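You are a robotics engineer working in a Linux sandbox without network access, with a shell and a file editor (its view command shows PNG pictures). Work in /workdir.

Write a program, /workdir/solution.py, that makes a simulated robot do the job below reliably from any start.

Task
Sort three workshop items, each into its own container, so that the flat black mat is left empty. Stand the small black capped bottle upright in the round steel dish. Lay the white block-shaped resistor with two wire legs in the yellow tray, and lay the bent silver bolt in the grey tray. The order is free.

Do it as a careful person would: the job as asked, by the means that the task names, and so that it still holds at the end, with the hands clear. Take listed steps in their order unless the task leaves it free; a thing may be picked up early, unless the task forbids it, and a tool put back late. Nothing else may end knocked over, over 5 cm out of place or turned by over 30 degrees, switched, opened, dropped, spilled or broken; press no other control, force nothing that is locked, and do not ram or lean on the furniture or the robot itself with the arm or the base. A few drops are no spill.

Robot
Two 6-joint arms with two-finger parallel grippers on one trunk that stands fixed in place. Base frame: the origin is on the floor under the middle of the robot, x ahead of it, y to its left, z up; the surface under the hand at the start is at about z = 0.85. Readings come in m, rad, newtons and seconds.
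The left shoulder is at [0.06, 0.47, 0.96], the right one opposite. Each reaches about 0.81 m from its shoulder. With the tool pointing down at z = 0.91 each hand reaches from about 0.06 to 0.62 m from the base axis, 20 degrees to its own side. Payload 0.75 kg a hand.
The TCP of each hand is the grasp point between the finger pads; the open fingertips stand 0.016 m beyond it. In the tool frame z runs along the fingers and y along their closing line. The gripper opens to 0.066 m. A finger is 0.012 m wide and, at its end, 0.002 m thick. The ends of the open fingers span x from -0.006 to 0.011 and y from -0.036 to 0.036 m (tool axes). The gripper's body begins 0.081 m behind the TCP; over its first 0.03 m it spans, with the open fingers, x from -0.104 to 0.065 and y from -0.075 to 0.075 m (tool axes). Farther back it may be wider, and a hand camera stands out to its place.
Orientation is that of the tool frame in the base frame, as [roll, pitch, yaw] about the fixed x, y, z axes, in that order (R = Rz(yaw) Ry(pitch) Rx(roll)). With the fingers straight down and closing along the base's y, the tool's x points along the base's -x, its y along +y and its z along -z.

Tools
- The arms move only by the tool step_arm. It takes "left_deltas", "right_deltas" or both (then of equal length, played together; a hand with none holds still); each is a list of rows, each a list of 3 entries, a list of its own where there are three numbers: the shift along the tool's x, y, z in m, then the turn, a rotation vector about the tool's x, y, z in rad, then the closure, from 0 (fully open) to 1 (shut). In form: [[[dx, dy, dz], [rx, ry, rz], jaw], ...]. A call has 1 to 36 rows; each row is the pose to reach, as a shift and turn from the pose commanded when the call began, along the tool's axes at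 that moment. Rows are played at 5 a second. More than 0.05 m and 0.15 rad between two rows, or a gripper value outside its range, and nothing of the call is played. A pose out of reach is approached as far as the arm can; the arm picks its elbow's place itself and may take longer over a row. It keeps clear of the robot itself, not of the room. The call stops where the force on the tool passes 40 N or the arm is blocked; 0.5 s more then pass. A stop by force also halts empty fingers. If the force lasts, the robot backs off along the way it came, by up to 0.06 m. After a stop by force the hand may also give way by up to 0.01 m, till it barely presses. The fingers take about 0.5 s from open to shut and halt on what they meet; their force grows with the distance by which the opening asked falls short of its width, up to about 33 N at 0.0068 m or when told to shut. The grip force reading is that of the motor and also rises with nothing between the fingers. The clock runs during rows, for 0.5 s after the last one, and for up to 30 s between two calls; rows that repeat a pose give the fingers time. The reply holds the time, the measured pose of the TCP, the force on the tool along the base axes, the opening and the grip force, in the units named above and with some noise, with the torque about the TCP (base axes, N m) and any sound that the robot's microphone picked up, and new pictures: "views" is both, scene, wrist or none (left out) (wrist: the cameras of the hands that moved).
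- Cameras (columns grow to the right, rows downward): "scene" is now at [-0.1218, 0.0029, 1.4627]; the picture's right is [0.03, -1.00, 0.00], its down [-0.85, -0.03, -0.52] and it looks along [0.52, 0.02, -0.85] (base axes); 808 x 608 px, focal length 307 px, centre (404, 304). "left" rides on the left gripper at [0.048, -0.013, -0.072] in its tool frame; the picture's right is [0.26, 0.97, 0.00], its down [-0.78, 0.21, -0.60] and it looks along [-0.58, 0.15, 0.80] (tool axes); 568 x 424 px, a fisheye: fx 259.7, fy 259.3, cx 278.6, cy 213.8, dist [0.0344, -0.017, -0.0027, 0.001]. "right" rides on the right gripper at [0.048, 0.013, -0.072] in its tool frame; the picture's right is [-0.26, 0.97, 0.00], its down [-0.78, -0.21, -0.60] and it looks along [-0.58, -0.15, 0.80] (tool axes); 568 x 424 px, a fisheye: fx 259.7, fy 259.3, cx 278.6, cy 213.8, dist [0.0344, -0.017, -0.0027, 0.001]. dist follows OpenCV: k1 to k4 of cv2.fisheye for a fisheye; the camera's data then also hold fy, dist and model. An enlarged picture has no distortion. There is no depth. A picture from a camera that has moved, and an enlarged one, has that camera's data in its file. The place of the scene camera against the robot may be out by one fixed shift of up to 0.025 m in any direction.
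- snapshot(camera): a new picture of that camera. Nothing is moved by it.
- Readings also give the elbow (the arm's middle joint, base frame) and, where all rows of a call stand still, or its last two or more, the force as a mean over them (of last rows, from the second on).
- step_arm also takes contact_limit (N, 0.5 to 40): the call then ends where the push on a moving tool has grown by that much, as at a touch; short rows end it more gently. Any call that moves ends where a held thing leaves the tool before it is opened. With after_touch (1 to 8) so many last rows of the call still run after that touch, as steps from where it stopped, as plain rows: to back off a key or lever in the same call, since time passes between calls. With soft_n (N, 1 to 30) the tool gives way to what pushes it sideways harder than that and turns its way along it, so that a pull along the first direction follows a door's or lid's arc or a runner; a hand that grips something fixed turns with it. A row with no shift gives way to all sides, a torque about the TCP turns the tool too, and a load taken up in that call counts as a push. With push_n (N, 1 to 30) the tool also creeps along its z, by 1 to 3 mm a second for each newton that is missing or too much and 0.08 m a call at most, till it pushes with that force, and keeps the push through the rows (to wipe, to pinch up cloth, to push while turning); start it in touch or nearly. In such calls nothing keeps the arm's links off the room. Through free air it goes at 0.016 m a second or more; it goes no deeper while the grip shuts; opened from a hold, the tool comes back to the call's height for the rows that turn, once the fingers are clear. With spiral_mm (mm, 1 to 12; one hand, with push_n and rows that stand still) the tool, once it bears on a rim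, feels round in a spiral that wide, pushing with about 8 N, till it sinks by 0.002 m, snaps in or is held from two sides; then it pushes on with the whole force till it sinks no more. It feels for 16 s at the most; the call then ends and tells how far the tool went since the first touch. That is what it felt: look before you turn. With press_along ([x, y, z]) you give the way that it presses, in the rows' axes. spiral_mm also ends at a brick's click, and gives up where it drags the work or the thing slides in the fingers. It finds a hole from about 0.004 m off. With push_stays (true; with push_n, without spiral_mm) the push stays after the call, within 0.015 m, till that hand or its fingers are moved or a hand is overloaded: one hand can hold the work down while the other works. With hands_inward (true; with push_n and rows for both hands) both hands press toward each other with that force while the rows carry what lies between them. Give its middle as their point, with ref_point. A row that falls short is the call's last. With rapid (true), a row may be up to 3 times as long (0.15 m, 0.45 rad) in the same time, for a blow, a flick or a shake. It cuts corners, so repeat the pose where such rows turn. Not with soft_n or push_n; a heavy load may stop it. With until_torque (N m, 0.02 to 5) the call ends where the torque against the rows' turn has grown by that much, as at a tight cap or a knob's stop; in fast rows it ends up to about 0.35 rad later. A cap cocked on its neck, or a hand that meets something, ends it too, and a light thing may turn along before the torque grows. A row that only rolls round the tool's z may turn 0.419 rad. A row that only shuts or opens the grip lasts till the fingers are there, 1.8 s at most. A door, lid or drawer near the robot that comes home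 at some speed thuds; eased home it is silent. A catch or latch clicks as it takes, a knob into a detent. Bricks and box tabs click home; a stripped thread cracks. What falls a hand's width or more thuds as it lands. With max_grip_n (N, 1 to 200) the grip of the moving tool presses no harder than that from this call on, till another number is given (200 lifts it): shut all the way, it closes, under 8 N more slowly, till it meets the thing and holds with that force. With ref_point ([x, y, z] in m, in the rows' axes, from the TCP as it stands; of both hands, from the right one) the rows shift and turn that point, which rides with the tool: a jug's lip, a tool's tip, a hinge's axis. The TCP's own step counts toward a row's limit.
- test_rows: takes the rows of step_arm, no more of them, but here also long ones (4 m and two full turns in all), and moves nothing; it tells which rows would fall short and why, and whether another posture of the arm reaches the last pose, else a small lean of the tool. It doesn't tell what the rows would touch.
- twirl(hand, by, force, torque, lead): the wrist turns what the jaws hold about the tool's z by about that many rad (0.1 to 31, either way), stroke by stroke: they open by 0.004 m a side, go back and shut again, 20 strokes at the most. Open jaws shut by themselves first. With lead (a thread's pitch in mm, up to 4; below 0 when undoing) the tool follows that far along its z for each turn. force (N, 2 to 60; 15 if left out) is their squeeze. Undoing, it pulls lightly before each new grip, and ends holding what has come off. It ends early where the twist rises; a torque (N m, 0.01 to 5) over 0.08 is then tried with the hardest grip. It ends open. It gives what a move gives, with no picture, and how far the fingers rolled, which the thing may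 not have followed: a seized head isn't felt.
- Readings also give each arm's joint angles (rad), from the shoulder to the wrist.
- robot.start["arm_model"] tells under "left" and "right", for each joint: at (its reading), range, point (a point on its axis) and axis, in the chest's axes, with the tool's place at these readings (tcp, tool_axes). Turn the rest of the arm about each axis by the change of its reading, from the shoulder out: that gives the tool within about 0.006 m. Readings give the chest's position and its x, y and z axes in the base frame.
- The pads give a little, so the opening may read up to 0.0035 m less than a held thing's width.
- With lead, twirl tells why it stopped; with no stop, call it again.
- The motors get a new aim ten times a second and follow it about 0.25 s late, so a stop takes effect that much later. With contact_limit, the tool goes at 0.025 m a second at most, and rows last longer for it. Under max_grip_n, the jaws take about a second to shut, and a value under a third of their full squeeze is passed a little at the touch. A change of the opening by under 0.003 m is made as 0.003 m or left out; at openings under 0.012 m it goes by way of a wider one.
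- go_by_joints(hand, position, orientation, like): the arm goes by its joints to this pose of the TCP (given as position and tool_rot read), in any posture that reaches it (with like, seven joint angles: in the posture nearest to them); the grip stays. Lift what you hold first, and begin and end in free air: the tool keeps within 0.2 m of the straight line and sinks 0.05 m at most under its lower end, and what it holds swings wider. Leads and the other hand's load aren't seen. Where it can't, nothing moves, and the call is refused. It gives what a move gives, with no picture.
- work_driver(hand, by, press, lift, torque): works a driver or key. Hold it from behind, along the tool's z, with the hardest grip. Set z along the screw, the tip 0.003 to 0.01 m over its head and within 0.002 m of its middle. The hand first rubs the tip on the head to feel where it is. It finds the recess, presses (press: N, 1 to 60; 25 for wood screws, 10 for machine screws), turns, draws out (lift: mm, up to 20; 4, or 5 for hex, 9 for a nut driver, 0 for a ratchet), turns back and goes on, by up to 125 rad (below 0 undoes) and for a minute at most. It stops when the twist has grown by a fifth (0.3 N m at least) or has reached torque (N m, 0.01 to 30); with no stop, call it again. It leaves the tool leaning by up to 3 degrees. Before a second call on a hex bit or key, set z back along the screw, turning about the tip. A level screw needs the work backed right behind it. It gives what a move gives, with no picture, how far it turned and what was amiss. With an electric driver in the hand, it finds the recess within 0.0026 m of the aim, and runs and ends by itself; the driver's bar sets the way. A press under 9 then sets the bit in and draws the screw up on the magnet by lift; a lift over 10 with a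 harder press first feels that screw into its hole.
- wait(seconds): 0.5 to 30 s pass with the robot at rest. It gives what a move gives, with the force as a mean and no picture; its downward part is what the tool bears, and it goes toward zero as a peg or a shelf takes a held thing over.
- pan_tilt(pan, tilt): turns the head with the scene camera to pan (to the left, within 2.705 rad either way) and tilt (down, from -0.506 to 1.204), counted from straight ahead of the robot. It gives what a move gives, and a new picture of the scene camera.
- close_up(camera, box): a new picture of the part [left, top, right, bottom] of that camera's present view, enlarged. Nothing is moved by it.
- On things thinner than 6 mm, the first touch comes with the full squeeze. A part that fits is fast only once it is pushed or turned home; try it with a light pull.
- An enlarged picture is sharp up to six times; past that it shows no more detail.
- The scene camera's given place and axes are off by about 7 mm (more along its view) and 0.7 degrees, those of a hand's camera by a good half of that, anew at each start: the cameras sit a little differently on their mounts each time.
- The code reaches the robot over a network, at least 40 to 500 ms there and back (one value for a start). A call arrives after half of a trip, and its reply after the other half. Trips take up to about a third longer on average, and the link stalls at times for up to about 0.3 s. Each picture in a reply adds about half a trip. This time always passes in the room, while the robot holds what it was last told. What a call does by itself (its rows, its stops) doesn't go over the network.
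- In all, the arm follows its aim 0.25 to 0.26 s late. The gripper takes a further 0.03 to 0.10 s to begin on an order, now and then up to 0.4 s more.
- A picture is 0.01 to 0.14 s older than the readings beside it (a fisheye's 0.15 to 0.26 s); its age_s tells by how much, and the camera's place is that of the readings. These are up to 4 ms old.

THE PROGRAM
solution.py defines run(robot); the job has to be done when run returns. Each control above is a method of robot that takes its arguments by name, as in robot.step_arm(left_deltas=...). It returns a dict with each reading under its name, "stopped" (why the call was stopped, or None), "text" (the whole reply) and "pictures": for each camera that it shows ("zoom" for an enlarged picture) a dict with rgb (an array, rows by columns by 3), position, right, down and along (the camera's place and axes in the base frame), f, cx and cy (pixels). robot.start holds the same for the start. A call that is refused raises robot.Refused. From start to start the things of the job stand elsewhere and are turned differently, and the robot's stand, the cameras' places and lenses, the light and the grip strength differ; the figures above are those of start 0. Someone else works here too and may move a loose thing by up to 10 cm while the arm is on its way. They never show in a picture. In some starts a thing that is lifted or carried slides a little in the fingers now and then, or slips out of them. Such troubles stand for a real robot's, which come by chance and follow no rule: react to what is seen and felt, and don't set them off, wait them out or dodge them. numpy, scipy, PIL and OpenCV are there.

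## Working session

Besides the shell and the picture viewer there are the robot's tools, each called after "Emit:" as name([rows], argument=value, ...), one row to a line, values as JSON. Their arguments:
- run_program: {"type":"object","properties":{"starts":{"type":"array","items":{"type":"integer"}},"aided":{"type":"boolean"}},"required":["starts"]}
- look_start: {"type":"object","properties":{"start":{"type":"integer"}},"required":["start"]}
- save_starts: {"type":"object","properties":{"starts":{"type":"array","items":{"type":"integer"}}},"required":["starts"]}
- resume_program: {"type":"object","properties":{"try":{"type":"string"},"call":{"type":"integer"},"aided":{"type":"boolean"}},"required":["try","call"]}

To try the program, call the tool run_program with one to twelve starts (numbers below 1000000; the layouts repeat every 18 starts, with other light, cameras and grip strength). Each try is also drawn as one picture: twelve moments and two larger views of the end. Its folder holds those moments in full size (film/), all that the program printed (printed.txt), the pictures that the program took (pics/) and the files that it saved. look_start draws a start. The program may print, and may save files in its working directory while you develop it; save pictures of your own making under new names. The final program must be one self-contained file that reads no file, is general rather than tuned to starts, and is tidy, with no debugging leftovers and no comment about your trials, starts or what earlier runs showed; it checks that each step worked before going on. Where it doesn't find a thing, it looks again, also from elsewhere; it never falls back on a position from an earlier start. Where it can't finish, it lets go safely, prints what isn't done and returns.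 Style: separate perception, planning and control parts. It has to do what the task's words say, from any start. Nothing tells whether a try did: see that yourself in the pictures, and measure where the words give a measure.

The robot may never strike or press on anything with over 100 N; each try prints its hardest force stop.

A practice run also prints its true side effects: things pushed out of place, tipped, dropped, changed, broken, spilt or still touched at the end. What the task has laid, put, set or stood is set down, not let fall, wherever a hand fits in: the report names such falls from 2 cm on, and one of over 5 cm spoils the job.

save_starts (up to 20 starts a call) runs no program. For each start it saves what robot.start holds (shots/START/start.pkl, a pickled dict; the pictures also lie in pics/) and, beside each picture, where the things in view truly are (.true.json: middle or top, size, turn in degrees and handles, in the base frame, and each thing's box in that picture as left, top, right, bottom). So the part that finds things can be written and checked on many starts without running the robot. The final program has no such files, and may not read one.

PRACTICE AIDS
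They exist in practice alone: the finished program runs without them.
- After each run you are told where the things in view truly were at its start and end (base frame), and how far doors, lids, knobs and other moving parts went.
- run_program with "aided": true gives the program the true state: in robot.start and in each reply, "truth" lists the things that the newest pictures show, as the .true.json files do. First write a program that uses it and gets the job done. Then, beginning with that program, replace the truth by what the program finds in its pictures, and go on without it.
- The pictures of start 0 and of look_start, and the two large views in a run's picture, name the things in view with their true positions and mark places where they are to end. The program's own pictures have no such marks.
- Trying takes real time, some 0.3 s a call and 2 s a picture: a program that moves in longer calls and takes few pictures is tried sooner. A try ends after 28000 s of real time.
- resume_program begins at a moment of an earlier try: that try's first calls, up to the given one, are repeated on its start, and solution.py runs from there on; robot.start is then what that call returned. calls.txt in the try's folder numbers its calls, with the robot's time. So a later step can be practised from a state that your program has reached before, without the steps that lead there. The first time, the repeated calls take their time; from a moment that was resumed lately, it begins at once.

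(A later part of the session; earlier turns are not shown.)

Emit:
run_program(starts=[0,3,4,6,7,11], aided=true)

```text
start 0: the program ran to its end; ended at 596 s after 175 calls; force stops 0; side effects: flux bottle tipped; flux bottle is still touched; flux bottle was dropped, not set down; picture: runs/013_start0/film.png
truly, at the start (base frame, m): flux bottle middle [0.4, 0.18, 0.887], turned -90.0 degrees; dish top [0.361, 0.398, 0.864], turned -83.0 degrees; power resistor middle [0.325, 0.175, 0.863], turned -90.0 degrees; parts tray top [0.414, -0.067, 0.852], turned -87.0 degrees; bent bolt middle [0.388, 0.115, 0.863], turned 81.0 degrees; scrap tray top [0.273, -0.112, 0.852], turned -31.0 degrees; flux bottle cap middle [0.4, 0.18, 0.911], turned -90.0 degrees; scrap tray middle [0.273, -0.112, 0.86], turned -31.0 degrees; new carbon filter middle [0.36, 0.15, 0.854], turned -90.0 degrees; capacitor middle [0.4, -0.04, 0.857], turned -95.0 degrees; ribbon cable middle [0.51, 0.212, 0.911], turned to -0.0 degrees (shut 0.0, open 40.0); brass standoff middle [0.399, -0.092, 0.854], turned -67.0 degrees; ribbon cable middle [0.469, 0.25, 0.866], turned to -0.0 degrees (shut 0.0, open 40.0); parts tray middle [0.414, -0.067, 0.86], turned -87.0 degrees; capacitor middle [0.428, -0.036, 0.857], turned -82.0 degrees; control knob middle [0.43, -0.094, 0.86], turned -87.0 degrees
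truly, at the end (base frame, m): flux bottle middle [0.175, 0.405, 0.859], turned 5.0 degrees; dish top [0.361, 0.398, 0.864], turned -83.0 degrees; power resistor middle [0.325, 0.175, 0.863], turned -90.0 degrees; parts tray top [0.414, -0.067, 0.852], turned -87.0 degrees; bent bolt middle [0.388, 0.115, 0.863], turned 81.0 degrees; scrap tray top [0.273, -0.112, 0.852], turned -31.0 degrees; flux bottle cap middle [0.182, 0.427, 0.868], turned 5.0 degrees; steel parts dish middle [0.361, 0.398, 0.871], turned -83.0 degrees; board brush middle [0.366, -0.49, 0.858], turned -10.0 degrees; spliced wire middle [0.47, -0.521, 0.852], turned -82.0 degrees; battery middle [0.492, 0.442, 0.857], turned 7.0 degrees; battery middle [0.488, 0.412, 0.857], turned -10.0 degrees; used carbon filter middle [0.566, -0.61, 0.954], turned -90.0 degrees; brass wool middle [0.488, -0.385, 0.871], slid to -0.0 (shut 0.0, open 0.012); probe lead middle [0.537, 0.545, 0.863]; brass wool pot middle [0.488, -0.385, 0.865], turned -90.0 degrees
truly, parts that move: ribbon cable turns from 0 (shut) to 40 (open) degrees: -0 at the start, -0 to -0 on the way, -0 at the end; ribbon cable turns from 0 (shut) to 40 (open) degrees: -0 at the start, -0 to -0 on the way, -0 at the end; brass wool slides from 0 (shut) to 12 (open) mm: -0 at the start, -0 to -0 on the way, -0 at the end; fume fan switch turns from -12 (shut) to 12 (open) degrees: -12 at the start, -12 to -12 on the way, -12 at the end; ribbon cable turns from 0 (shut) to 40 (open) degrees: -0 at the start, -0 to -0 on the way, -0 at the end; wire loom turns from 0 (shut) to 40 (open) degrees: -0 at the start, -0 to -0 on the way, -0 at the end; wire loom turns from 0 (shut) to 40 (open) degrees: 0 at the start, 0 to 0 on the way, 0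 at the end; output board turns from 0 (shut) to 40 (open) degrees: 0 at the start, 0 to 0 on the way, -0 at the end
Looking again: the bottle is not in the fingers.
Looking again: the bottle is not in the fingers.
Looking again: the bottle is out of reach.
Looking again: the bottle is out of reach.
Looking again: the bottle is out of reach.
Looking again: the bottle is out of reach.
Looking again: the bottle is out of reach.
Looking again: the bottle is out of reach.
Looking again: the bottle is out of reach.
Looking again: the bottle is out of reach.
Looking again: the bottle is out of reach.
Looking again: the bottle is out of reach.
Looking again: the bottle is out of reach.
Looking again: the bottle is out of reach.
Looking again: the bottle is out of reach.
Looking again: the bottle is out of reach.
Looking again: the bottle is out of reach.
Looking again: the bottle is out of reach.
Looking again: the bottle is out of reach.
Looking again: the bottle is out of reach.
Looking again: the bottle is out of reach.
Looking again: the bottle is out of reach.
Looking again: the bottle is out of reach.
Looking again: the bottle is out of reach.
Looking again: the bottle is out of reach.
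Looking again: the bottle is out of reach.
Looking again: the bottle is out of reach.
Looking again: the bottle is out of reach.
Looking again: the bottle is out of reach.
Not done: the bottle is not in the steel dish.

start 3: the program ran to its end; ended at 1434 s after 608 calls; force stops 0; side effects: flux bottle tipped; dish was pushed out of place; picture: runs/013_start3/film.png
truly, at the start (base frame, m): flux bottle middle [0.45, 0.13, 0.887], turned -90.0 degrees; dish top [0.391, 0.34, 0.864], turned 92.0 degrees; power resistor middle [0.367, 0.135, 0.863], turned -81.0 degrees; parts tray top [0.459, -0.018, 0.852], turned 7.0 degrees; bent bolt middle [0.4, 0.065, 0.863], turned -90.0 degrees; scrap tray top [0.329, -0.09, 0.852], turned -25.0 degrees; scrap tray middle [0.329, -0.09, 0.86], turned -25.0 degrees; flux bottle cap middle [0.45, 0.13, 0.911], turned -90.0 degrees; capacitor middle [0.433, -0.034, 0.857], turned -1.0 degrees; capacitor middle [0.427, -0.006, 0.857], turned 12.0 degrees; parts tray middle [0.459, -0.018, 0.86], turned 7.0 degrees; new carbon filter middle [0.41, 0.1, 0.854], turned -90.0 degrees; steel parts dish middle [0.391, 0.34, 0.871], turned 92.0 degrees; control knob middle [0.485, 0.0, 0.86], turned 7.0 degrees; ribbon cable middle [0.519, 0.2, 0.866], turned to -0.0 degrees (shut 0.0, open 40.0); ribbon cable middle [0.56, 0.162, 0.911], turned to -0.0 degrees (shut 0.0, open 40.0)
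truly, at the end (base frame, m): flux bottle middle [0.42, 0.355, 0.881], turned -67.0 degrees; dish top [0.408, 0.382, 0.864], turned 142.0 degrees; power resistor middle [0.367, 0.135, 0.863], turned -81.0 degrees; parts tray top [0.459, -0.018, 0.852], turned 7.0 degrees; bent bolt middle [0.4, 0.065, 0.863], turned -90.0 degrees; scrap tray top [0.329, -0.09, 0.852], turned -25.0 degrees; board brush middle [0.416, -0.54, 0.858], turned -10.0 degrees; flux bottle cap middle [0.397, 0.345, 0.881], turned -67.0 degrees; steel parts dish middle [0.408, 0.382, 0.871], turned 142.0 degrees; spliced wire middle [0.52, -0.572, 0.852], turned -82.0 degrees; brass wool middle [0.538, -0.435, 0.871], slid to -0.0 (shut 0.0, open 0.012); brass wool pot middle [0.538, -0.435, 0.865], turned -90.0 degrees; battery middle [0.542, 0.392, 0.857], turned 7.0 degrees; battery middle [0.538, 0.362, 0.857], turned -10.0 degrees; used carbon filter middle [0.616, -0.66, 0.954], turned -90.0 degrees; probe lead middle [0.587, 0.495, 0.863]
truly, parts that move: ribbon cable turns from 0 (shut) to 40 (open) degrees: -0 at the start, -0 to -0 on the way, -0 at the end; ribbon cable turns from 0 (shut) to 40 (open) degrees: -0 at the start, -0 to -0 on the way, -0 at the end; output board turns from 0 (shut) to 40 (open) degrees: 0 at the start, 0 to 0 on the way, 0 at the end; brass wool slides from 0 (shut) to 12 (open) mm: -0 at the start, -0 to -0 on the way, -0 at the end; ribbon cable turns from 0 (shut) to 40 (open) degrees: -0 at the start, -0 to -0 on the way, -0 at the end; wire loom turns from 0 (shut) to 40 (open) degrees: 0 at the start, 0 to 0 on the way, 0 at the end; wire loom turns from 0 (shut) to 40 (open) degrees: -0 at the start, -0 to -0 on the way, -0 at the end; wire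 loom turns from 0 (shut) to 40 (open) degrees: 0 at the start, 0 to 0 on the way, 0 at the end
Looking again: the bottle is not in the fingers.
Looking again: the bottle is not in the fingers.
Looking again: the bottle is not in the fingers.
Looking again: the bottle is not in the fingers.
Looking again: the bottle is not in the fingers.
Looking again: the bottle is not in the fingers.
Looking again: the bottle is not in the fingers.
Looking again: the bottle is not in the fingers.
Looking again: the bottle is not in the fingers.
Looking again: the bottle is not in the fingers.
Looking again: the bottle is not in the fingers.
Looking again: the bottle is not in the fingers.
Looking again: the bottle is not in the fingers.
Looking again: the bottle is not in the fingers.
Looking again: the bottle is not in the fingers.
Looking again: the bottle is not in the fingers.
Looking again: the bottle is not in the fingers.
Looking again: the bottle is not in the fingers.
Looking again: the bottle is not in the fingers.
Looking again: the bottle is not in the fingers.
Looking again: the bottle is not in the fingers.
Looking again: the bottle is not in the fingers.
Looking again: the bottle is not in the fingers.
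Looking again: the bottle is not in the fingers.
Looking again: the bottle is not in the fingers.
Looking again: the bottle is not in the fingers.
Looking again: the bottle is not in the fingers.
Looking again: the bottle is not in the fingers.
Looking again: the bottle is not in the fingers.
Looking again: the bottle is not in the fingers.
Not done: the bottle is not in the steel dish.

start 4: the program ran to its end; ended at 1195 s after 481 calls; force stops 0; side effects: none; picture: runs/013_start4/film.png
truly, at the start (base frame, m): flux bottle middle [0.5, -0.02, 0.887], turned -90.0 degrees; dish top [0.427, 0.204, 0.864], turned -87.0 degrees; power resistor middle [0.425, -0.025, 0.863], turned -90.0 degrees; parts tray top [0.502, -0.242, 0.852], turned 82.0 degrees; bent bolt middle [0.45, -0.085, 0.863], turned -90.0 degrees; scrap tray top [0.39, -0.306, 0.852], turned -62.0 degrees; case lid middle [0.465, 0.68, 0.853], turned -78.0 degrees; scrap tray middle [0.39, -0.306, 0.86], turned -62.0 degrees; control knob middle [0.491, -0.212, 0.86], turned 82.0 degrees; capacitor middle [0.483, -0.27, 0.857], turned 87.0 degrees; parts tray middle [0.502, -0.242, 0.86], turned 82.0 degrees; flux bottle cap middle [0.5, -0.02, 0.911], turned -90.0 degrees; capacitor middle [0.511, -0.272, 0.857], turned 74.0 degrees; new carbon filter middle [0.46, -0.05, 0.854], turned -90.0 degrees; stubby screwdriver middle [0.67, 0.74, 0.866], turned 10.0 degrees; small pliers middle [0.689, 0.634, 0.856], turned -15.0 degrees
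truly, at the end (base frame, m): flux bottle middle [0.412, 0.198, 0.892], turned -106.0 degrees; dish top [0.42, 0.196, 0.864], turned -101.0 degrees; power resistor middle [0.423, -0.025, 0.863], turned -87.0 degrees; parts tray top [0.502, -0.242, 0.852], turned 82.0 degrees; bent bolt middle [0.45, -0.085, 0.863], turned -90.0 degrees; scrap tray top [0.39, -0.306, 0.852], turned -62.0 degrees; scrap tray middle [0.39, -0.306, 0.86], turned -62.0 degrees; case lid middle [0.465, 0.68, 0.853], turned -78.0 degrees; board brush middle [0.466, -0.69, 0.858], turned -10.0 degrees; capacitor middle [0.483, -0.27, 0.857], turned 87.0 degrees; flux bottle cap middle [0.412, 0.198, 0.916], turned -106.0 degrees; brass wool middle [0.588, -0.585, 0.871], slid to -0.0 (shut 0.0, open 0.012); brass wool pot middle [0.588, -0.585, 0.865], turned -90.0 degrees; capacitor middle [0.511, -0.272, 0.857], turned 74.0 degrees; parts tray middle [0.502, -0.242, 0.86], turned 82.0 degrees; control knob middle [0.491, -0.212, 0.86], turned 82.0 degrees
truly, parts that move: brass wool slides from 0 (shut) to 12 (open) mm: -0 at the start, -0 to -0 on the way, -0 at the end; ribbon cable turns from 0 (shut) to 40 (open) degrees: -0 at the start, -0 to -0 on the way, -0 at the end; wire loom turns from 0 (shut) to 40 (open) degrees: -0 at the start, -0 to -0 on the way, 0 at the end; mode dial turns from 0 (shut) to 270 (open) degrees: 0 at the start, 0 to 0 on the way, 0 at the end; output board turns from 0 (shut) to 40 (open) degrees: 0 at the start, 0 to 0 on the way, 0 at the end; ribbon cable turns from 0 (shut) to 40 (open) degrees: -0 at the start, -0 to -0 on the way, -0 at the end; ribbon cable turns from 0 (shut) to 40 (open) degrees: -0 at the start, -0 to -0 on the way, -0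 at the end; wire loom turns from 0 (shut) to 40 (open) degrees: -0 at the start, -0 to -0 on the way, -0 at the end
Looking again: the bottle is not in the fingers.
Looking again: the bottle is not in the fingers.
Looking again: the bottle is not in the fingers.
Looking again: the bottle is not in the fingers.
Looking again: the bottle is not in the fingers.
Looking again: the bottle is not in the fingers.
Looking again: the bottle is not in the fingers.
Looking again: the bottle is not in the fingers.
Looking again: the bottle is not in the fingers.
Looking again: the bottle is not in the fingers.
Looking again: the bottle is not in the fingers.
Looking again: the bottle is not in the fingers.
Looking again: the bottle is not in the fingers.
Looking again: the bottle is not in the fingers.
Done: all three items are in their containers.

start 6: the program ran to its end; ended at 710 s after 292 calls; force stops 0; side effects: none; picture: runs/013_start6/film.png
truly, at the start (base frame, m): flux bottle middle [0.5, -0.02, 0.887], turned -90.0 degrees; dish top [0.438, 0.215, 0.864], turned 158.0 degrees; power resistor middle [0.397, -0.017, 0.863], turned 100.0 degrees; parts tray top [0.51, -0.23, 0.852], turned -90.0 degrees; bent bolt middle [0.45, -0.085, 0.863], turned -90.0 degrees; scrap tray top [0.403, -0.301, 0.852], turned -15.0 degrees; case lid middle [0.465, 0.68, 0.853], turned -78.0 degrees; scrap tray middle [0.403, -0.301, 0.86], turned -15.0 degrees; brass standoff middle [0.494, -0.254, 0.854], turned -70.0 degrees; capacitor middle [0.497, -0.202, 0.857], turned -98.0 degrees; parts tray middle [0.51, -0.23, 0.86], turned -90.0 degrees; control knob middle [0.525, -0.258, 0.86], turned -90.0 degrees; capacitor middle [0.525, -0.2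, 0.857], turned -85.0 degrees; new carbon filter middle [0.46, -0.05, 0.854], turned -90.0 degrees; flux bottle cap middle [0.5, -0.02, 0.911], turned -90.0 degrees; desoldering braid middle [0.611, -0.278, 0.854], turned 25.0 degrees
truly, at the end (base frame, m): flux bottle middle [0.44, 0.218, 0.892], turned 81.0 degrees; dish top [0.437, 0.215, 0.864], turned 159.0 degrees; power resistor middle [0.397, -0.017, 0.863], turned 100.0 degrees; parts tray top [0.51, -0.23, 0.852], turned -90.0 degrees; bent bolt middle [0.45, -0.085, 0.863], turned -90.0 degrees; scrap tray top [0.403, -0.301, 0.852], turned -15.0 degrees; scrap tray middle [0.403, -0.301, 0.86], turned -15.0 degrees; case lid middle [0.465, 0.68, 0.853], turned -78.0 degrees; board brush middle [0.466, -0.69, 0.858], turned -10.0 degrees; brass wool middle [0.588, -0.585, 0.871], slid to -0.0 (shut 0.0, open 0.012); brass wool pot middle [0.588, -0.585, 0.865], turned -90.0 degrees; flux bottle cap middle [0.44, 0.218, 0.916], turned 81.0 degrees; brass standoff middle [0.494, -0.254, 0.854], turned -70.0 degrees; control knob middle [0.525, -0.258, 0.86], turned -90.0 degrees; parts tray middle [0.51, -0.23, 0.86], turned -90.0 degrees; capacitor middle [0.497, -0.202, 0.857], turned -98.0 degrees
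truly, parts that move: brass wool slides from 0 (shut) to 12 (open) mm: -0 at the start, -0 to -0 on the way, -0 at the end; ribbon cable turns from 0 (shut) to 40 (open) degrees: -0 at the start, -0 to -0 on the way, -0 at the end; output board turns from 0 (shut) to 40 (open) degrees: 0 at the start, 0 to 0 on the way, 0 at the end; ribbon cable turns from 0 (shut) to 40 (open) degrees: -0 at the start, -0 to -0 on the way, -0 at the end; ribbon cable turns from 0 (shut) to 40 (open) degrees: -0 at the start, -0 to -0 on the way, -0 at the end; wire loom turns from 0 (shut) to 40 (open) degrees: -0 at the start, -0 to -0 on the way, -0 at the end; wire loom turns from 0 (shut) to 40 (open) degrees: 0 at the start, 0 to 0 on the way, 0 at the end; mode dial turns from 0 (shut) to 270 (open) degrees: 0 at the start, 0 to 0 on the way, 0 at the end
Looking again: the bottle is not in the fingers.
Looking again: the bottle is not in the fingers.
Looking again: the bottle is not in the fingers.
Looking again: the bottle is not in the fingers.
Done: all three items are in their containers.

start 7: the program ran to its end; ended at 1257 s after 513 calls; force stops 0; side effects: flux bottle tipped; flux bottle was dropped, not set down; picture: runs/013_start7/film.png
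truly, at the start (base frame, m): flux bottle middle [0.45, 0.18, 0.887], turned -90.0 degrees; dish top [0.32, 0.4, 0.864], turned 176.0 degrees; power resistor middle [0.354, 0.164, 0.863], turned -63.0 degrees; parts tray top [0.411, 0.012, 0.852], turned 78.0 degrees; bent bolt middle [0.441, 0.116, 0.863], turned -76.0 degrees; scrap tray top [0.29, 0.022, 0.852], turned 158.0 degrees; scrap tray middle [0.29, 0.022, 0.86], turned 158.0 degrees; flux bottle cap middle [0.45, 0.18, 0.911], turned -90.0 degrees; steel parts dish middle [0.32, 0.4, 0.871], turned 176.0 degrees; capacitor middle [0.39, -0.014, 0.857], turned 83.0 degrees; control knob middle [0.402, 0.042, 0.86], turned 78.0 degrees; parts tray middle [0.411, 0.012, 0.86], turned 78.0 degrees; capacitor middle [0.418, -0.018, 0.857], turned 70.0 degrees; ribbon cable middle [0.519, 0.25, 0.866], turned to -0.0 degrees (shut 0.0, open 40.0); brass standoff middle [0.432, 0.032, 0.854], turned 98.0 degrees; ribbon cable middle [0.56, 0.212, 0.911], turned to -0.0 degrees (shut 0.0, open 40.0)
truly, at the end (base frame, m): flux bottle middle [0.385, 0.328, 0.868], turned 144.0 degrees; dish top [0.315, 0.395, 0.864], turned -173.0 degrees; power resistor middle [0.354, 0.164, 0.863], turned -63.0 degrees; parts tray top [0.411, 0.012, 0.852], turned 78.0 degrees; bent bolt middle [0.441, 0.116, 0.863], turned -76.0 degrees; scrap tray top [0.29, 0.022, 0.852], turned 158.0 degrees; steel parts dish middle [0.315, 0.395, 0.871], turned -173.0 degrees; board brush middle [0.416, -0.49, 0.858], turned -10.0 degrees; flux bottle cap middle [0.37, 0.308, 0.868], turned 144.0 degrees; spliced wire middle [0.52, -0.522, 0.852], turned -82.0 degrees; brass wool middle [0.538, -0.385, 0.871], slid to -0.0 (shut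 0.0, open 0.012); brass wool pot middle [0.538, -0.385, 0.865], turned -90.0 degrees; used carbon filter middle [0.616, -0.61, 0.954], turned -90.0 degrees; battery middle [0.542, 0.442, 0.857], turned 7.0 degrees; battery middle [0.538, 0.412, 0.857], turned -10.0 degrees; fume fan switch middle [0.595, -0.61, 0.866], turned to -12.0 degrees (shut -12.0, open 12.0)
truly, parts that move: ribbon cable turns from 0 (shut) to 40 (open) degrees: -0 at the start, -0 to -0 on the way, -0 at the end; ribbon cable turns from 0 (shut) to 40 (open) degrees: -0 at the start, -0 to -0 on the way, -0 at the end; brass wool slides from 0 (shut) to 12 (open) mm: -0 at the start, -0 to -0 on the way, -0 at the end; fume fan switch turns from -12 (shut) to 12 (open) degrees: -12 at the start, -12 to -12 on the way, -12 at the end; ribbon cable turns from 0 (shut) to 40 (open) degrees: -0 at the start, -0 to -0 on the way, -0 at the end; wire loom turns from 0 (shut) to 40 (open) degrees: -0 at the start, -0 to -0 on the way, -0 at the end; wire loom turns from 0 (shut) to 40 (open) degrees: 0 at the start, 0 to 0 on the way, 0 at the end; output board turns from 0 (shut) to 40 (open) degrees: 0 at the start, 0 to 0 on the way, 0 at the end
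Looking again: the bottle is not in the fingers.
Looking again: the bottle is not in the fingers.
Looking again: the bottle is not in the fingers.
Looking again: the bottle is not in the fingers.
Looking again: the bottle is not in the fingers.
Looking again: the bottle is not in the fingers.
Looking again: the bottle is not in the fingers.
Looking again: the bottle is not in the fingers.
Looking again: the bottle is not in the fingers.
Looking again: the bottle is not in the fingers.
Looking again: the bottle is not in the fingers.
Looking again: the bottle is not in the fingers.
Looking again: the bottle is not in the fingers.
Looking again: the bottle is not in the fingers.
Looking again: the bottle is not in the fingers.
Looking again: the bottle is not in the fingers.
Looking again: the bottle is not in the fingers.
Looking again: the bottle is not in the fingers.
Looking again: the bottle is not in the fingers.
Looking again: the bottle is not in the fingers.
Looking again: the bottle is not in the fingers.
Looking again: the bottle is not in the fingers.
Looking again: the bottle is not in the fingers.
Looking again: the bottle is not in the fingers.
Looking again: the bottle is not in the fingers.
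Looking again: the bottle is not in the fingers.
Looking again: the bottle is not in the fingers.
Looking again: the bottle is not in the fingers.
Looking again: the bottle is not in the fingers.
Looking again: the bottle is not in the fingers.
Not done: the bottle is not in the steel dish.

start 11: the program ran to its end; ended at 764 s after 312 calls; force stops 0; side effects: cell was pushed out of place; picture: runs/013_start11/film.png
truly, at the start (base frame, m): flux bottle middle [0.4, -0.02, 0.887], turned -90.0 degrees; dish top [0.299, 0.181, 0.864], turned -22.0 degrees; power resistor middle [0.32, -0.02, 0.863], turned -53.0 degrees; parts tray top [0.395, -0.19, 0.852], turned 81.0 degrees; bent bolt middle [0.35, -0.085, 0.863], turned -90.0 degrees; scrap tray top [0.378, -0.328, 0.852], turned 29.0 degrees; flux bottle cap middle [0.4, -0.02, 0.911], turned -90.0 degrees; scrap tray middle [0.378, -0.328, 0.86], turned 29.0 degrees; capacitor middle [0.403, -0.22, 0.857], turned 73.0 degrees; capacitor middle [0.375, -0.217, 0.857], turned 86.0 degrees; desoldering braid middle [0.511, -0.278, 0.854], turned 25.0 degrees; parts tray middle [0.395, -0.19, 0.86], turned 81.0 degrees; new carbon filter middle [0.36, -0.05, 0.854], turned -90.0 degrees; brass standoff middle [0.414, -0.169, 0.854], turned 101.0 degrees; control knob middle [0.385, -0.16, 0.86], turned 81.0 degrees; steel parts dish middle [0.299, 0.181, 0.871], turned -22.0 degrees
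truly, at the end (base frame, m): flux bottle middle [0.304, 0.187, 0.892], turned -177.0 degrees; dish top [0.309, 0.184, 0.864], turned -30.0 degrees; power resistor middle [0.32, -0.02, 0.863], turned -53.0 degrees; parts tray top [0.395, -0.19, 0.852], turned 81.0 degrees; bent bolt middle [0.35, -0.085, 0.863], turned -90.0 degrees; scrap tray top [0.378, -0.328, 0.852], turned 29.0 degrees; case lid middle [0.365, 0.68, 0.853], turned -78.0 degrees; board brush middle [0.366, -0.69, 0.858], turned -10.0 degrees; brass wool middle [0.488, -0.585, 0.871], slid to -0.0 (shut 0.0, open 0.012); scrap tray middle [0.378, -0.328, 0.86], turned 29.0 degrees; brass wool pot middle [0.488, -0.585, 0.865], turned -90.0 degrees; probe lead middle [0.537, 0.495, 0.863]; solder dispenser middle [0.556, -0.455, 0.858], turned 10.0 degrees; spliced wire middle [0.47, -0.721, 0.852], turned -82.0 degrees; lamp board middle [0.515, -0.38, 0.859], turned -86.0 degrees; flux bottle cap middle [0.304, 0.187, 0.916], turned -177.0 degrees
truly, parts that move: brass wool slides from 0 (shut) to 12 (open) mm: -0 at the start, -0 to -0 on the way, -0 at the end; ribbon cable turns from 0 (shut) to 40 (open) degrees: -0 at the start, -0 to -0 on the way, -0 at the end; ribbon cable turns from 0 (shut) to 40 (open) degrees: -0 at the start, -0 to -0 on the way, -0 at the end; output board turns from 0 (shut) to 40 (open) degrees: 0 at the start, 0 to 0.1 on the way, 0 at the end; ribbon cable turns from 0 (shut) to 40 (open) degrees: 0 at the start, 0 to 0 on the way, 0 at the end; wire loom turns from 0 (shut) to 40 (open) degrees: -0 at the start, -0.1 to -0 on the way, -0.1 at the end; mode dial turns from 0 (shut) to 270 (open) degrees: 0 at the start, 0 to 0 on the way, 0 at the end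; wire loom turns from 0 (shut) to 40 (open) degrees: -0 at the start, -0 to -0 on the way, -0 at the end
Looking again: the bottle is not in the fingers.
Looking again: the bottle is not in the fingers.
Looking again: the bottle is not in the fingers.
Looking again: the bottle is not in the fingers.
Looking again: the bottle is not in the fingers.
Looking again: the bottle is not in the fingers.
Looking again: the bottle is not in the fingers.
Looking again: the steel dish is no longer where it was.
Done: all three items are in their containers.
```

```bash
cd /workdir/dev; cat > s2.py <<'EOF'
import sys,glob,re
# digest of bottle recovery runs
n=int(sys.argv[2]) if len(sys.argv)>2 else 9
for d in sorted(glob.glob('/workdir/runs/'+sys.argv[1]+'*')):
    L=open(d+'/dev.txt').read().split('\n'); print('==',d.split('/')[-1]); cur=''; k=0; low=''; sc=''
    for l in L:
        if 'SCENE' in l: sc=re.search(r'bottle (.*?);',l).group(1)
        if ' TRUE ' in l:
            if cur and 'STAGED' not in cur or cur and ALL if (ALL:=False) or True else 0:
                k+=1
                if k<=n: print(cur[:250])
            cur=l.split(']')[0]+'] T'+re.sub(r'\s+',' ',re.sub(r'\.\d?','',l.split('TRUE')[1]))+' S '+re.sub(r'\s+',' ',sc)
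        elif 'PLAN' in l:
            m=re.search(r'PLAN \w+ (\w)\w+ cost (\S+) (\S+) lean (\S+) roll (\S+) (\w+) .* op (\S+)',l); cur+=' | %s c%s+%s l%s r%s %s op%s'%m.groups()
        elif ' lower ' in l: cur+=' |'+l.split('lower')[1].replace(' left','').replace('touched','T')
        elif re.search(r'grip \w 0.0 ',l): cur+=' g'+l.split('->')[1].split()[0]
        elif 'STAGED' in l: cur+=' STAGED '+l.split()[-1]
        elif 'TROUBLE' in l and 'STAGED' not in cur: cur+=' !'+' '.join(l.split()[-3:])
        elif 'STOP' in l: cur+=' STOP'
    print(cur)
EOF
python s2.py 013
```

```text
== 013_start0
[33 77s] T 1 [427 280 850] y145 tilt 90 S 1 0.35 [425 282 850] y147 | l c1.82+2.47 l37 r-10 steel op0.062 |  0.4 g34.3 |  -0.5
[94 205s] T 2 [168 426 829] y72 tilt 69 S - !out of reach
[97 205s] T 2 [168 426 829] y72 tilt 69 S - !out of reach
[100 205s] T 2 [168 426 829] y72 tilt 69 S - !out of reach
[103 205s] T 2 [168 426 830] y72 tilt 69 S - !out of reach
[106 205s] T 2 [168 426 830] y72 tilt 69 S - !out of reach
[109 205s] T 2 [168 426 830] y72 tilt 69 S - !out of reach
[112 205s] T 2 [168 426 830] y72 tilt 69 S - !out of reach
[115 205s] T 2 [168 426 830] y72 tilt 69 S - !out of reach
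[175 205s] T 2 [168 426 829] y72 tilt 69 S -
== 013_start11
[38 88s] T 1 [289 192 864] y135 tilt 90 S 1 0.58 [282 185 864] y164 | l c2.87+2.47 l37 r10 steel op0.062 |  -0.9 g34.6 |  -0.2
[99 232s] T 1 [409 70 850] y0 tilt 90 S 2 0.52 [398 71 850] y81 | l c1.05+2.51 l0 r0 None op0.062 |  -0.5 g47.6 !in the fingers !in the fingers
[118 293s] T 1 [417 71 849] y59 tilt 90 S 2 0.50 [406 72 850] y89 | l c2.76+1.11 l54 r0 steel op0.062 | T 1.6 g0.0 !in the fingers !in the fingers
[138 352s] T 1 [454 52 850] y69 tilt 90 S 2 0.43 [445 53 850] y97 | l c1.54+1.95 l42 r0 steel op0.062 |  -0.1 g34.6 |  -0.3
[195 471s] T 1 [377 148 850] y0 tilt 90 S 2 0.39 [ 624 -132 850] y-7 | l c1.54+3.89 l24 r0 steel op0.062 |  -1.1 g33.5 STOP !in the fingers !in the fingers
[215 530s] T 1 [388 153 850] y48 tilt 90 S 0 0.39 [404 152 850] y0 | l c5.30+0.76 l60 r0 steel op0.062 |  -1.9 g0.0 !in the fingers !in the fingers
[233 571s] T 1 [390 118 850] y-7 tilt 90 S 2 0.48 [373 115 850] y-170 | l c0.75+3.89 l24 r0 steel op0.062 |  -0.9 g33.7 !where it was |  -2.1
[270 663s] T 1 [390 115 850] y-9 tilt 90 S 1 0.52 [384 115 850] y-177 | l c0.97+3.89 l24 r0 steel op0.062 |  -0.2 g33.7 | T 0.7
[312 763s] T 0 [295 182 864 ] y0 tilt 0 S 0 0.81 [296 183 864] y0
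== 013_start3
[34 73s] T 1 [426 367 864] y121 tilt 90 S 3 0.62 [403 358 864] y72 | l c2.47+1.11 l54 r0 steel op0.062 |  0.4 STOP g0.0 !in the fingers !in the fingers
[53 116s] T 1 [429 370 863] y119 tilt 90 S 3 0.62 [405 360 864] y73 | l c2.47+1.11 l54 r0 steel op0.062 |  -0.7 g0.0 !in the fingers !in the fingers
[72 165s] T 1 [411 374 864] y-171 tilt 90 S 2 0.51 [397 363 864] y2 | l c2.48+1.11 l54 r0 steel op0.062 |  -1.0 STOP g0.0 !in the fingers !in the fingers
[93 214s] T 1 [411 377 863] y-168 tilt 90 S 2 0.50 [397 366 864] y5 | l c2.48+1.11 l54 r0 steel op0.062 |  -0.9 g25.2 STOP !in the fingers !in the fingers
[116 264s] T 1 [411 378 863] y-166 tilt 90 S 2 0.51 [397 367 864] y8 | l c2.48+1.11 l54 r0 steel op0.062 |  -0.3 g25.2 STOP !in the fingers !in the fingers
[138 312s] T 1 [412 376 863] y-166 tilt 90 S 2 0.50 [398 366 864] y8 | l c2.48+1.11 l54 r0 steel op0.062 |  0.1 STOP g0.0 !in the fingers !in the fingers
[158 359s] T 1 [414 374 863] y-166 tilt 90 S 2 0.49 [399 363 864] y8 | l c2.48+1.11 l54 r0 steel op0.062 |  -0.5 STOP g0.0 !in the fingers !in the fingers
[178 406s] T 1 [398 398 864] y-146 tilt 90 S 1 0.56 [395 398 864] y-144 | l c2.47+1.10 l54 r0 steel op0.062 |  0.4 g0.0 !in the fingers !in the fingers
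[198 452s] T 1 [405 389 863] y-145 tilt 90 S 1 0.62 [401 388 864] y-143 | l c2.47+1.10 l54 r0 steel op0.062 |  0.3 g24.4 STOP !in the fingers !in the fingers
[608 1434s] T 1 [420 366 863] y-157 tilt 90 S 1 0.67 [416 364 864] y-156
== 013_start4
[32 78s] T 1 [438 194 864] y97 tilt 90 S 3 0.57 [414 192 864] y55 | l c1.97+1.51 l48 r0 steel op0.062 |  -1.1 g34.7 STOP !in the fingers !in the fingers
[52 145s] T 2 [447 157 864] y97 tilt 61 S 1 0.53 [456 159 864] y-57 | l c2.63+1.10 l27 r9 steel op0.062 |  -0.8 g36.4 |  -0.1
[90 227s] T 1 [437 217 863] y-90 tilt 90 S 2 0.62 [409 210 864] y-119 | l c2.01+1.51 l48 r0 steel op0.062 |  0.5 g34.0 STOP !in the fingers !in the fingers
[108 288s] T 3 [440 233 868] y0 tilt 180 S 1 0.62 [451 238 864] y-157 | l c0.72+3.11 l10 r9 None op0.062 |  0.4 g35.7 | T 12.8
[142 375s] T 1 [489 335 850] y69 tilt 90 S 1 0.55 [489 337 850] y66 | l c1.96+1.51 l48 r0 steel op0.062 |  -1.8 g34.7 |  -1.3
[204 498s] T 1 [408 182 864] y69 tilt 90 S 2 0.46 [395 178 864] y91 | l c2.48+1.10 l54 r0 steel op0.062 |  0.5 g0.0 !in the fingers !in the fingers
[224 546s] T 1 [472 188 864] y85 tilt 90 S 3 0.46 [447 184 864] y46 | l c2.48+1.10 l54 r0 steel op0.062 |  0.3 g0.0 !in the fingers !in the fingers
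[242 592s] T 1 [472 189 863] y83 tilt 90 S 3 0.44 [445 184 864] y45 | l c2.48+1.10 l54 r0 steel op0.062 |  -1.1 g42.5 !in the fingers !in the fingers
[260 644s] T 1 [401 208 864] y71 tilt 90 S 2 0.45 [386 203 864] y84 | l c2.47+1.10 l54 r0 steel op0.062 |  0.3 g0.0 !in the fingers !in the fingers
[481 1194s] T 0 [417 192 864 ] y0 tilt 0 S 0 0.71 [417 193 864] y0
== 013_start6
[35 84s] T 1 [495 -32 859] y0 tilt 90 S 1 0.37 [476 -39 859] y-34 | r c1.33+2.86 l21 r10 None op0.062 |  0.1 g35.4 |  0.1
[75 177s] T 1 [342 -71 850] y-97 tilt 90 S 1 0.51 [328 -69 850] y77 | r c0.00+7.72 l0 r0 None op0.062 |  0.1 g33.8 |  -0.2
[107 261s] T 1 [ 328 -155 850] y90 tilt 90 S 1 0.52 [ 313 -153 850] y84 | l c2.07+1.50 l48 r0 steel op0.062 |  0.0 g33.8 |  -0.1
[169 385s] T 1 [544 112 850] y0 tilt 90 S 2 0.35 [518 112 850] y-139 | l c1.64+2.78 l18 r0 None op0.062 |  -0.1 g60.0 !in the fingers !in the fingers
[191 462s] T 1 [548 108 849] y78 tilt 90 S 2 0.37 [521 106 850] y-139 | l c4.97+1.96 l42 r0 steel op0.049 |  0.4 g33.8 |  -0.7
[249 608s] T 1 [458 196 864] y164 tilt 90 S 1 0.33 [451 188 864] y-27 | l c1.51+1.96 l42 r0 steel op0.062 |  -0.3 g33.8 | T 0.7
[292 709s] T 0 [443 198 864 ] y0 tilt 0 S 0 0.71 [445 199 864] y0
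== 013_start7
[36 78s] T 1 [403 321 850] y-127 tilt 90 S 3 0.43 [377 312 850] y54 | l c3.74+2.49 l61 r10 steel op0.062 |  -0.5 g0.0 !in the fingers !in the fingers
[56 123s] T 1 [403 321 850] y-127 tilt 90 S 3 0.43 [377 312 850] y54 | l c3.74+2.49 l61 r10 steel op0.062 |  -0.1 g0.0 !in the fingers !in the fingers
[73 165s] T 1 [403 321 850] y-127 tilt 90 S 3 0.43 [377 312 850] y54 | l c3.74+2.49 l61 r10 steel op0.062 |  0.0 g0.0 !in the fingers !in the fingers
[91 207s] T 1 [403 321 850] y-127 tilt 90 S 3 0.43 [377 312 850] y53 | l c3.74+2.25 l61 r10 steel op0.062 |  -3.0 g0.0 !in the fingers !in the fingers
[107 248s] T 1 [403 321 850] y-127 tilt 90 S 3 0.43 [377 312 850] y53 | l c3.74+2.25 l61 r10 steel op0.062 |  -0.1 g0.0 !in the fingers !in the fingers
[125 290s] T 1 [403 321 850] y-127 tilt 90 S 3 0.43 [377 312 850] y54 | l c3.74+2.26 l61 r10 steel op0.062 |  -1.3 g0.0 !in the fingers !in the fingers
[141 331s] T 1 [403 321 850] y-127 tilt 90 S 3 0.43 [377 312 850] y53 | l c3.74+2.49 l61 r10 steel op0.062 |  -2.0 g0.0 !in the fingers !in the fingers
[157 372s] T 1 [403 321 850] y-127 tilt 90 S 3 0.43 [377 312 850] y53 | l c3.74+2.49 l61 r10 steel op0.062 |  -0.5 g0.0 !in the fingers !in the fingers
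[173 414s] T 1 [403 321 850] y-127 tilt 90 S 3 0.43 [378 312 850] y52 | l c3.74+2.31 l61 r10 steel op0.062 |  -1.3 g0.0 !in the fingers !in the fingers
[513 1257s] T 1 [403 321 850] y-127 tilt 90 S 3 0.43 [378 312 850] y52
```

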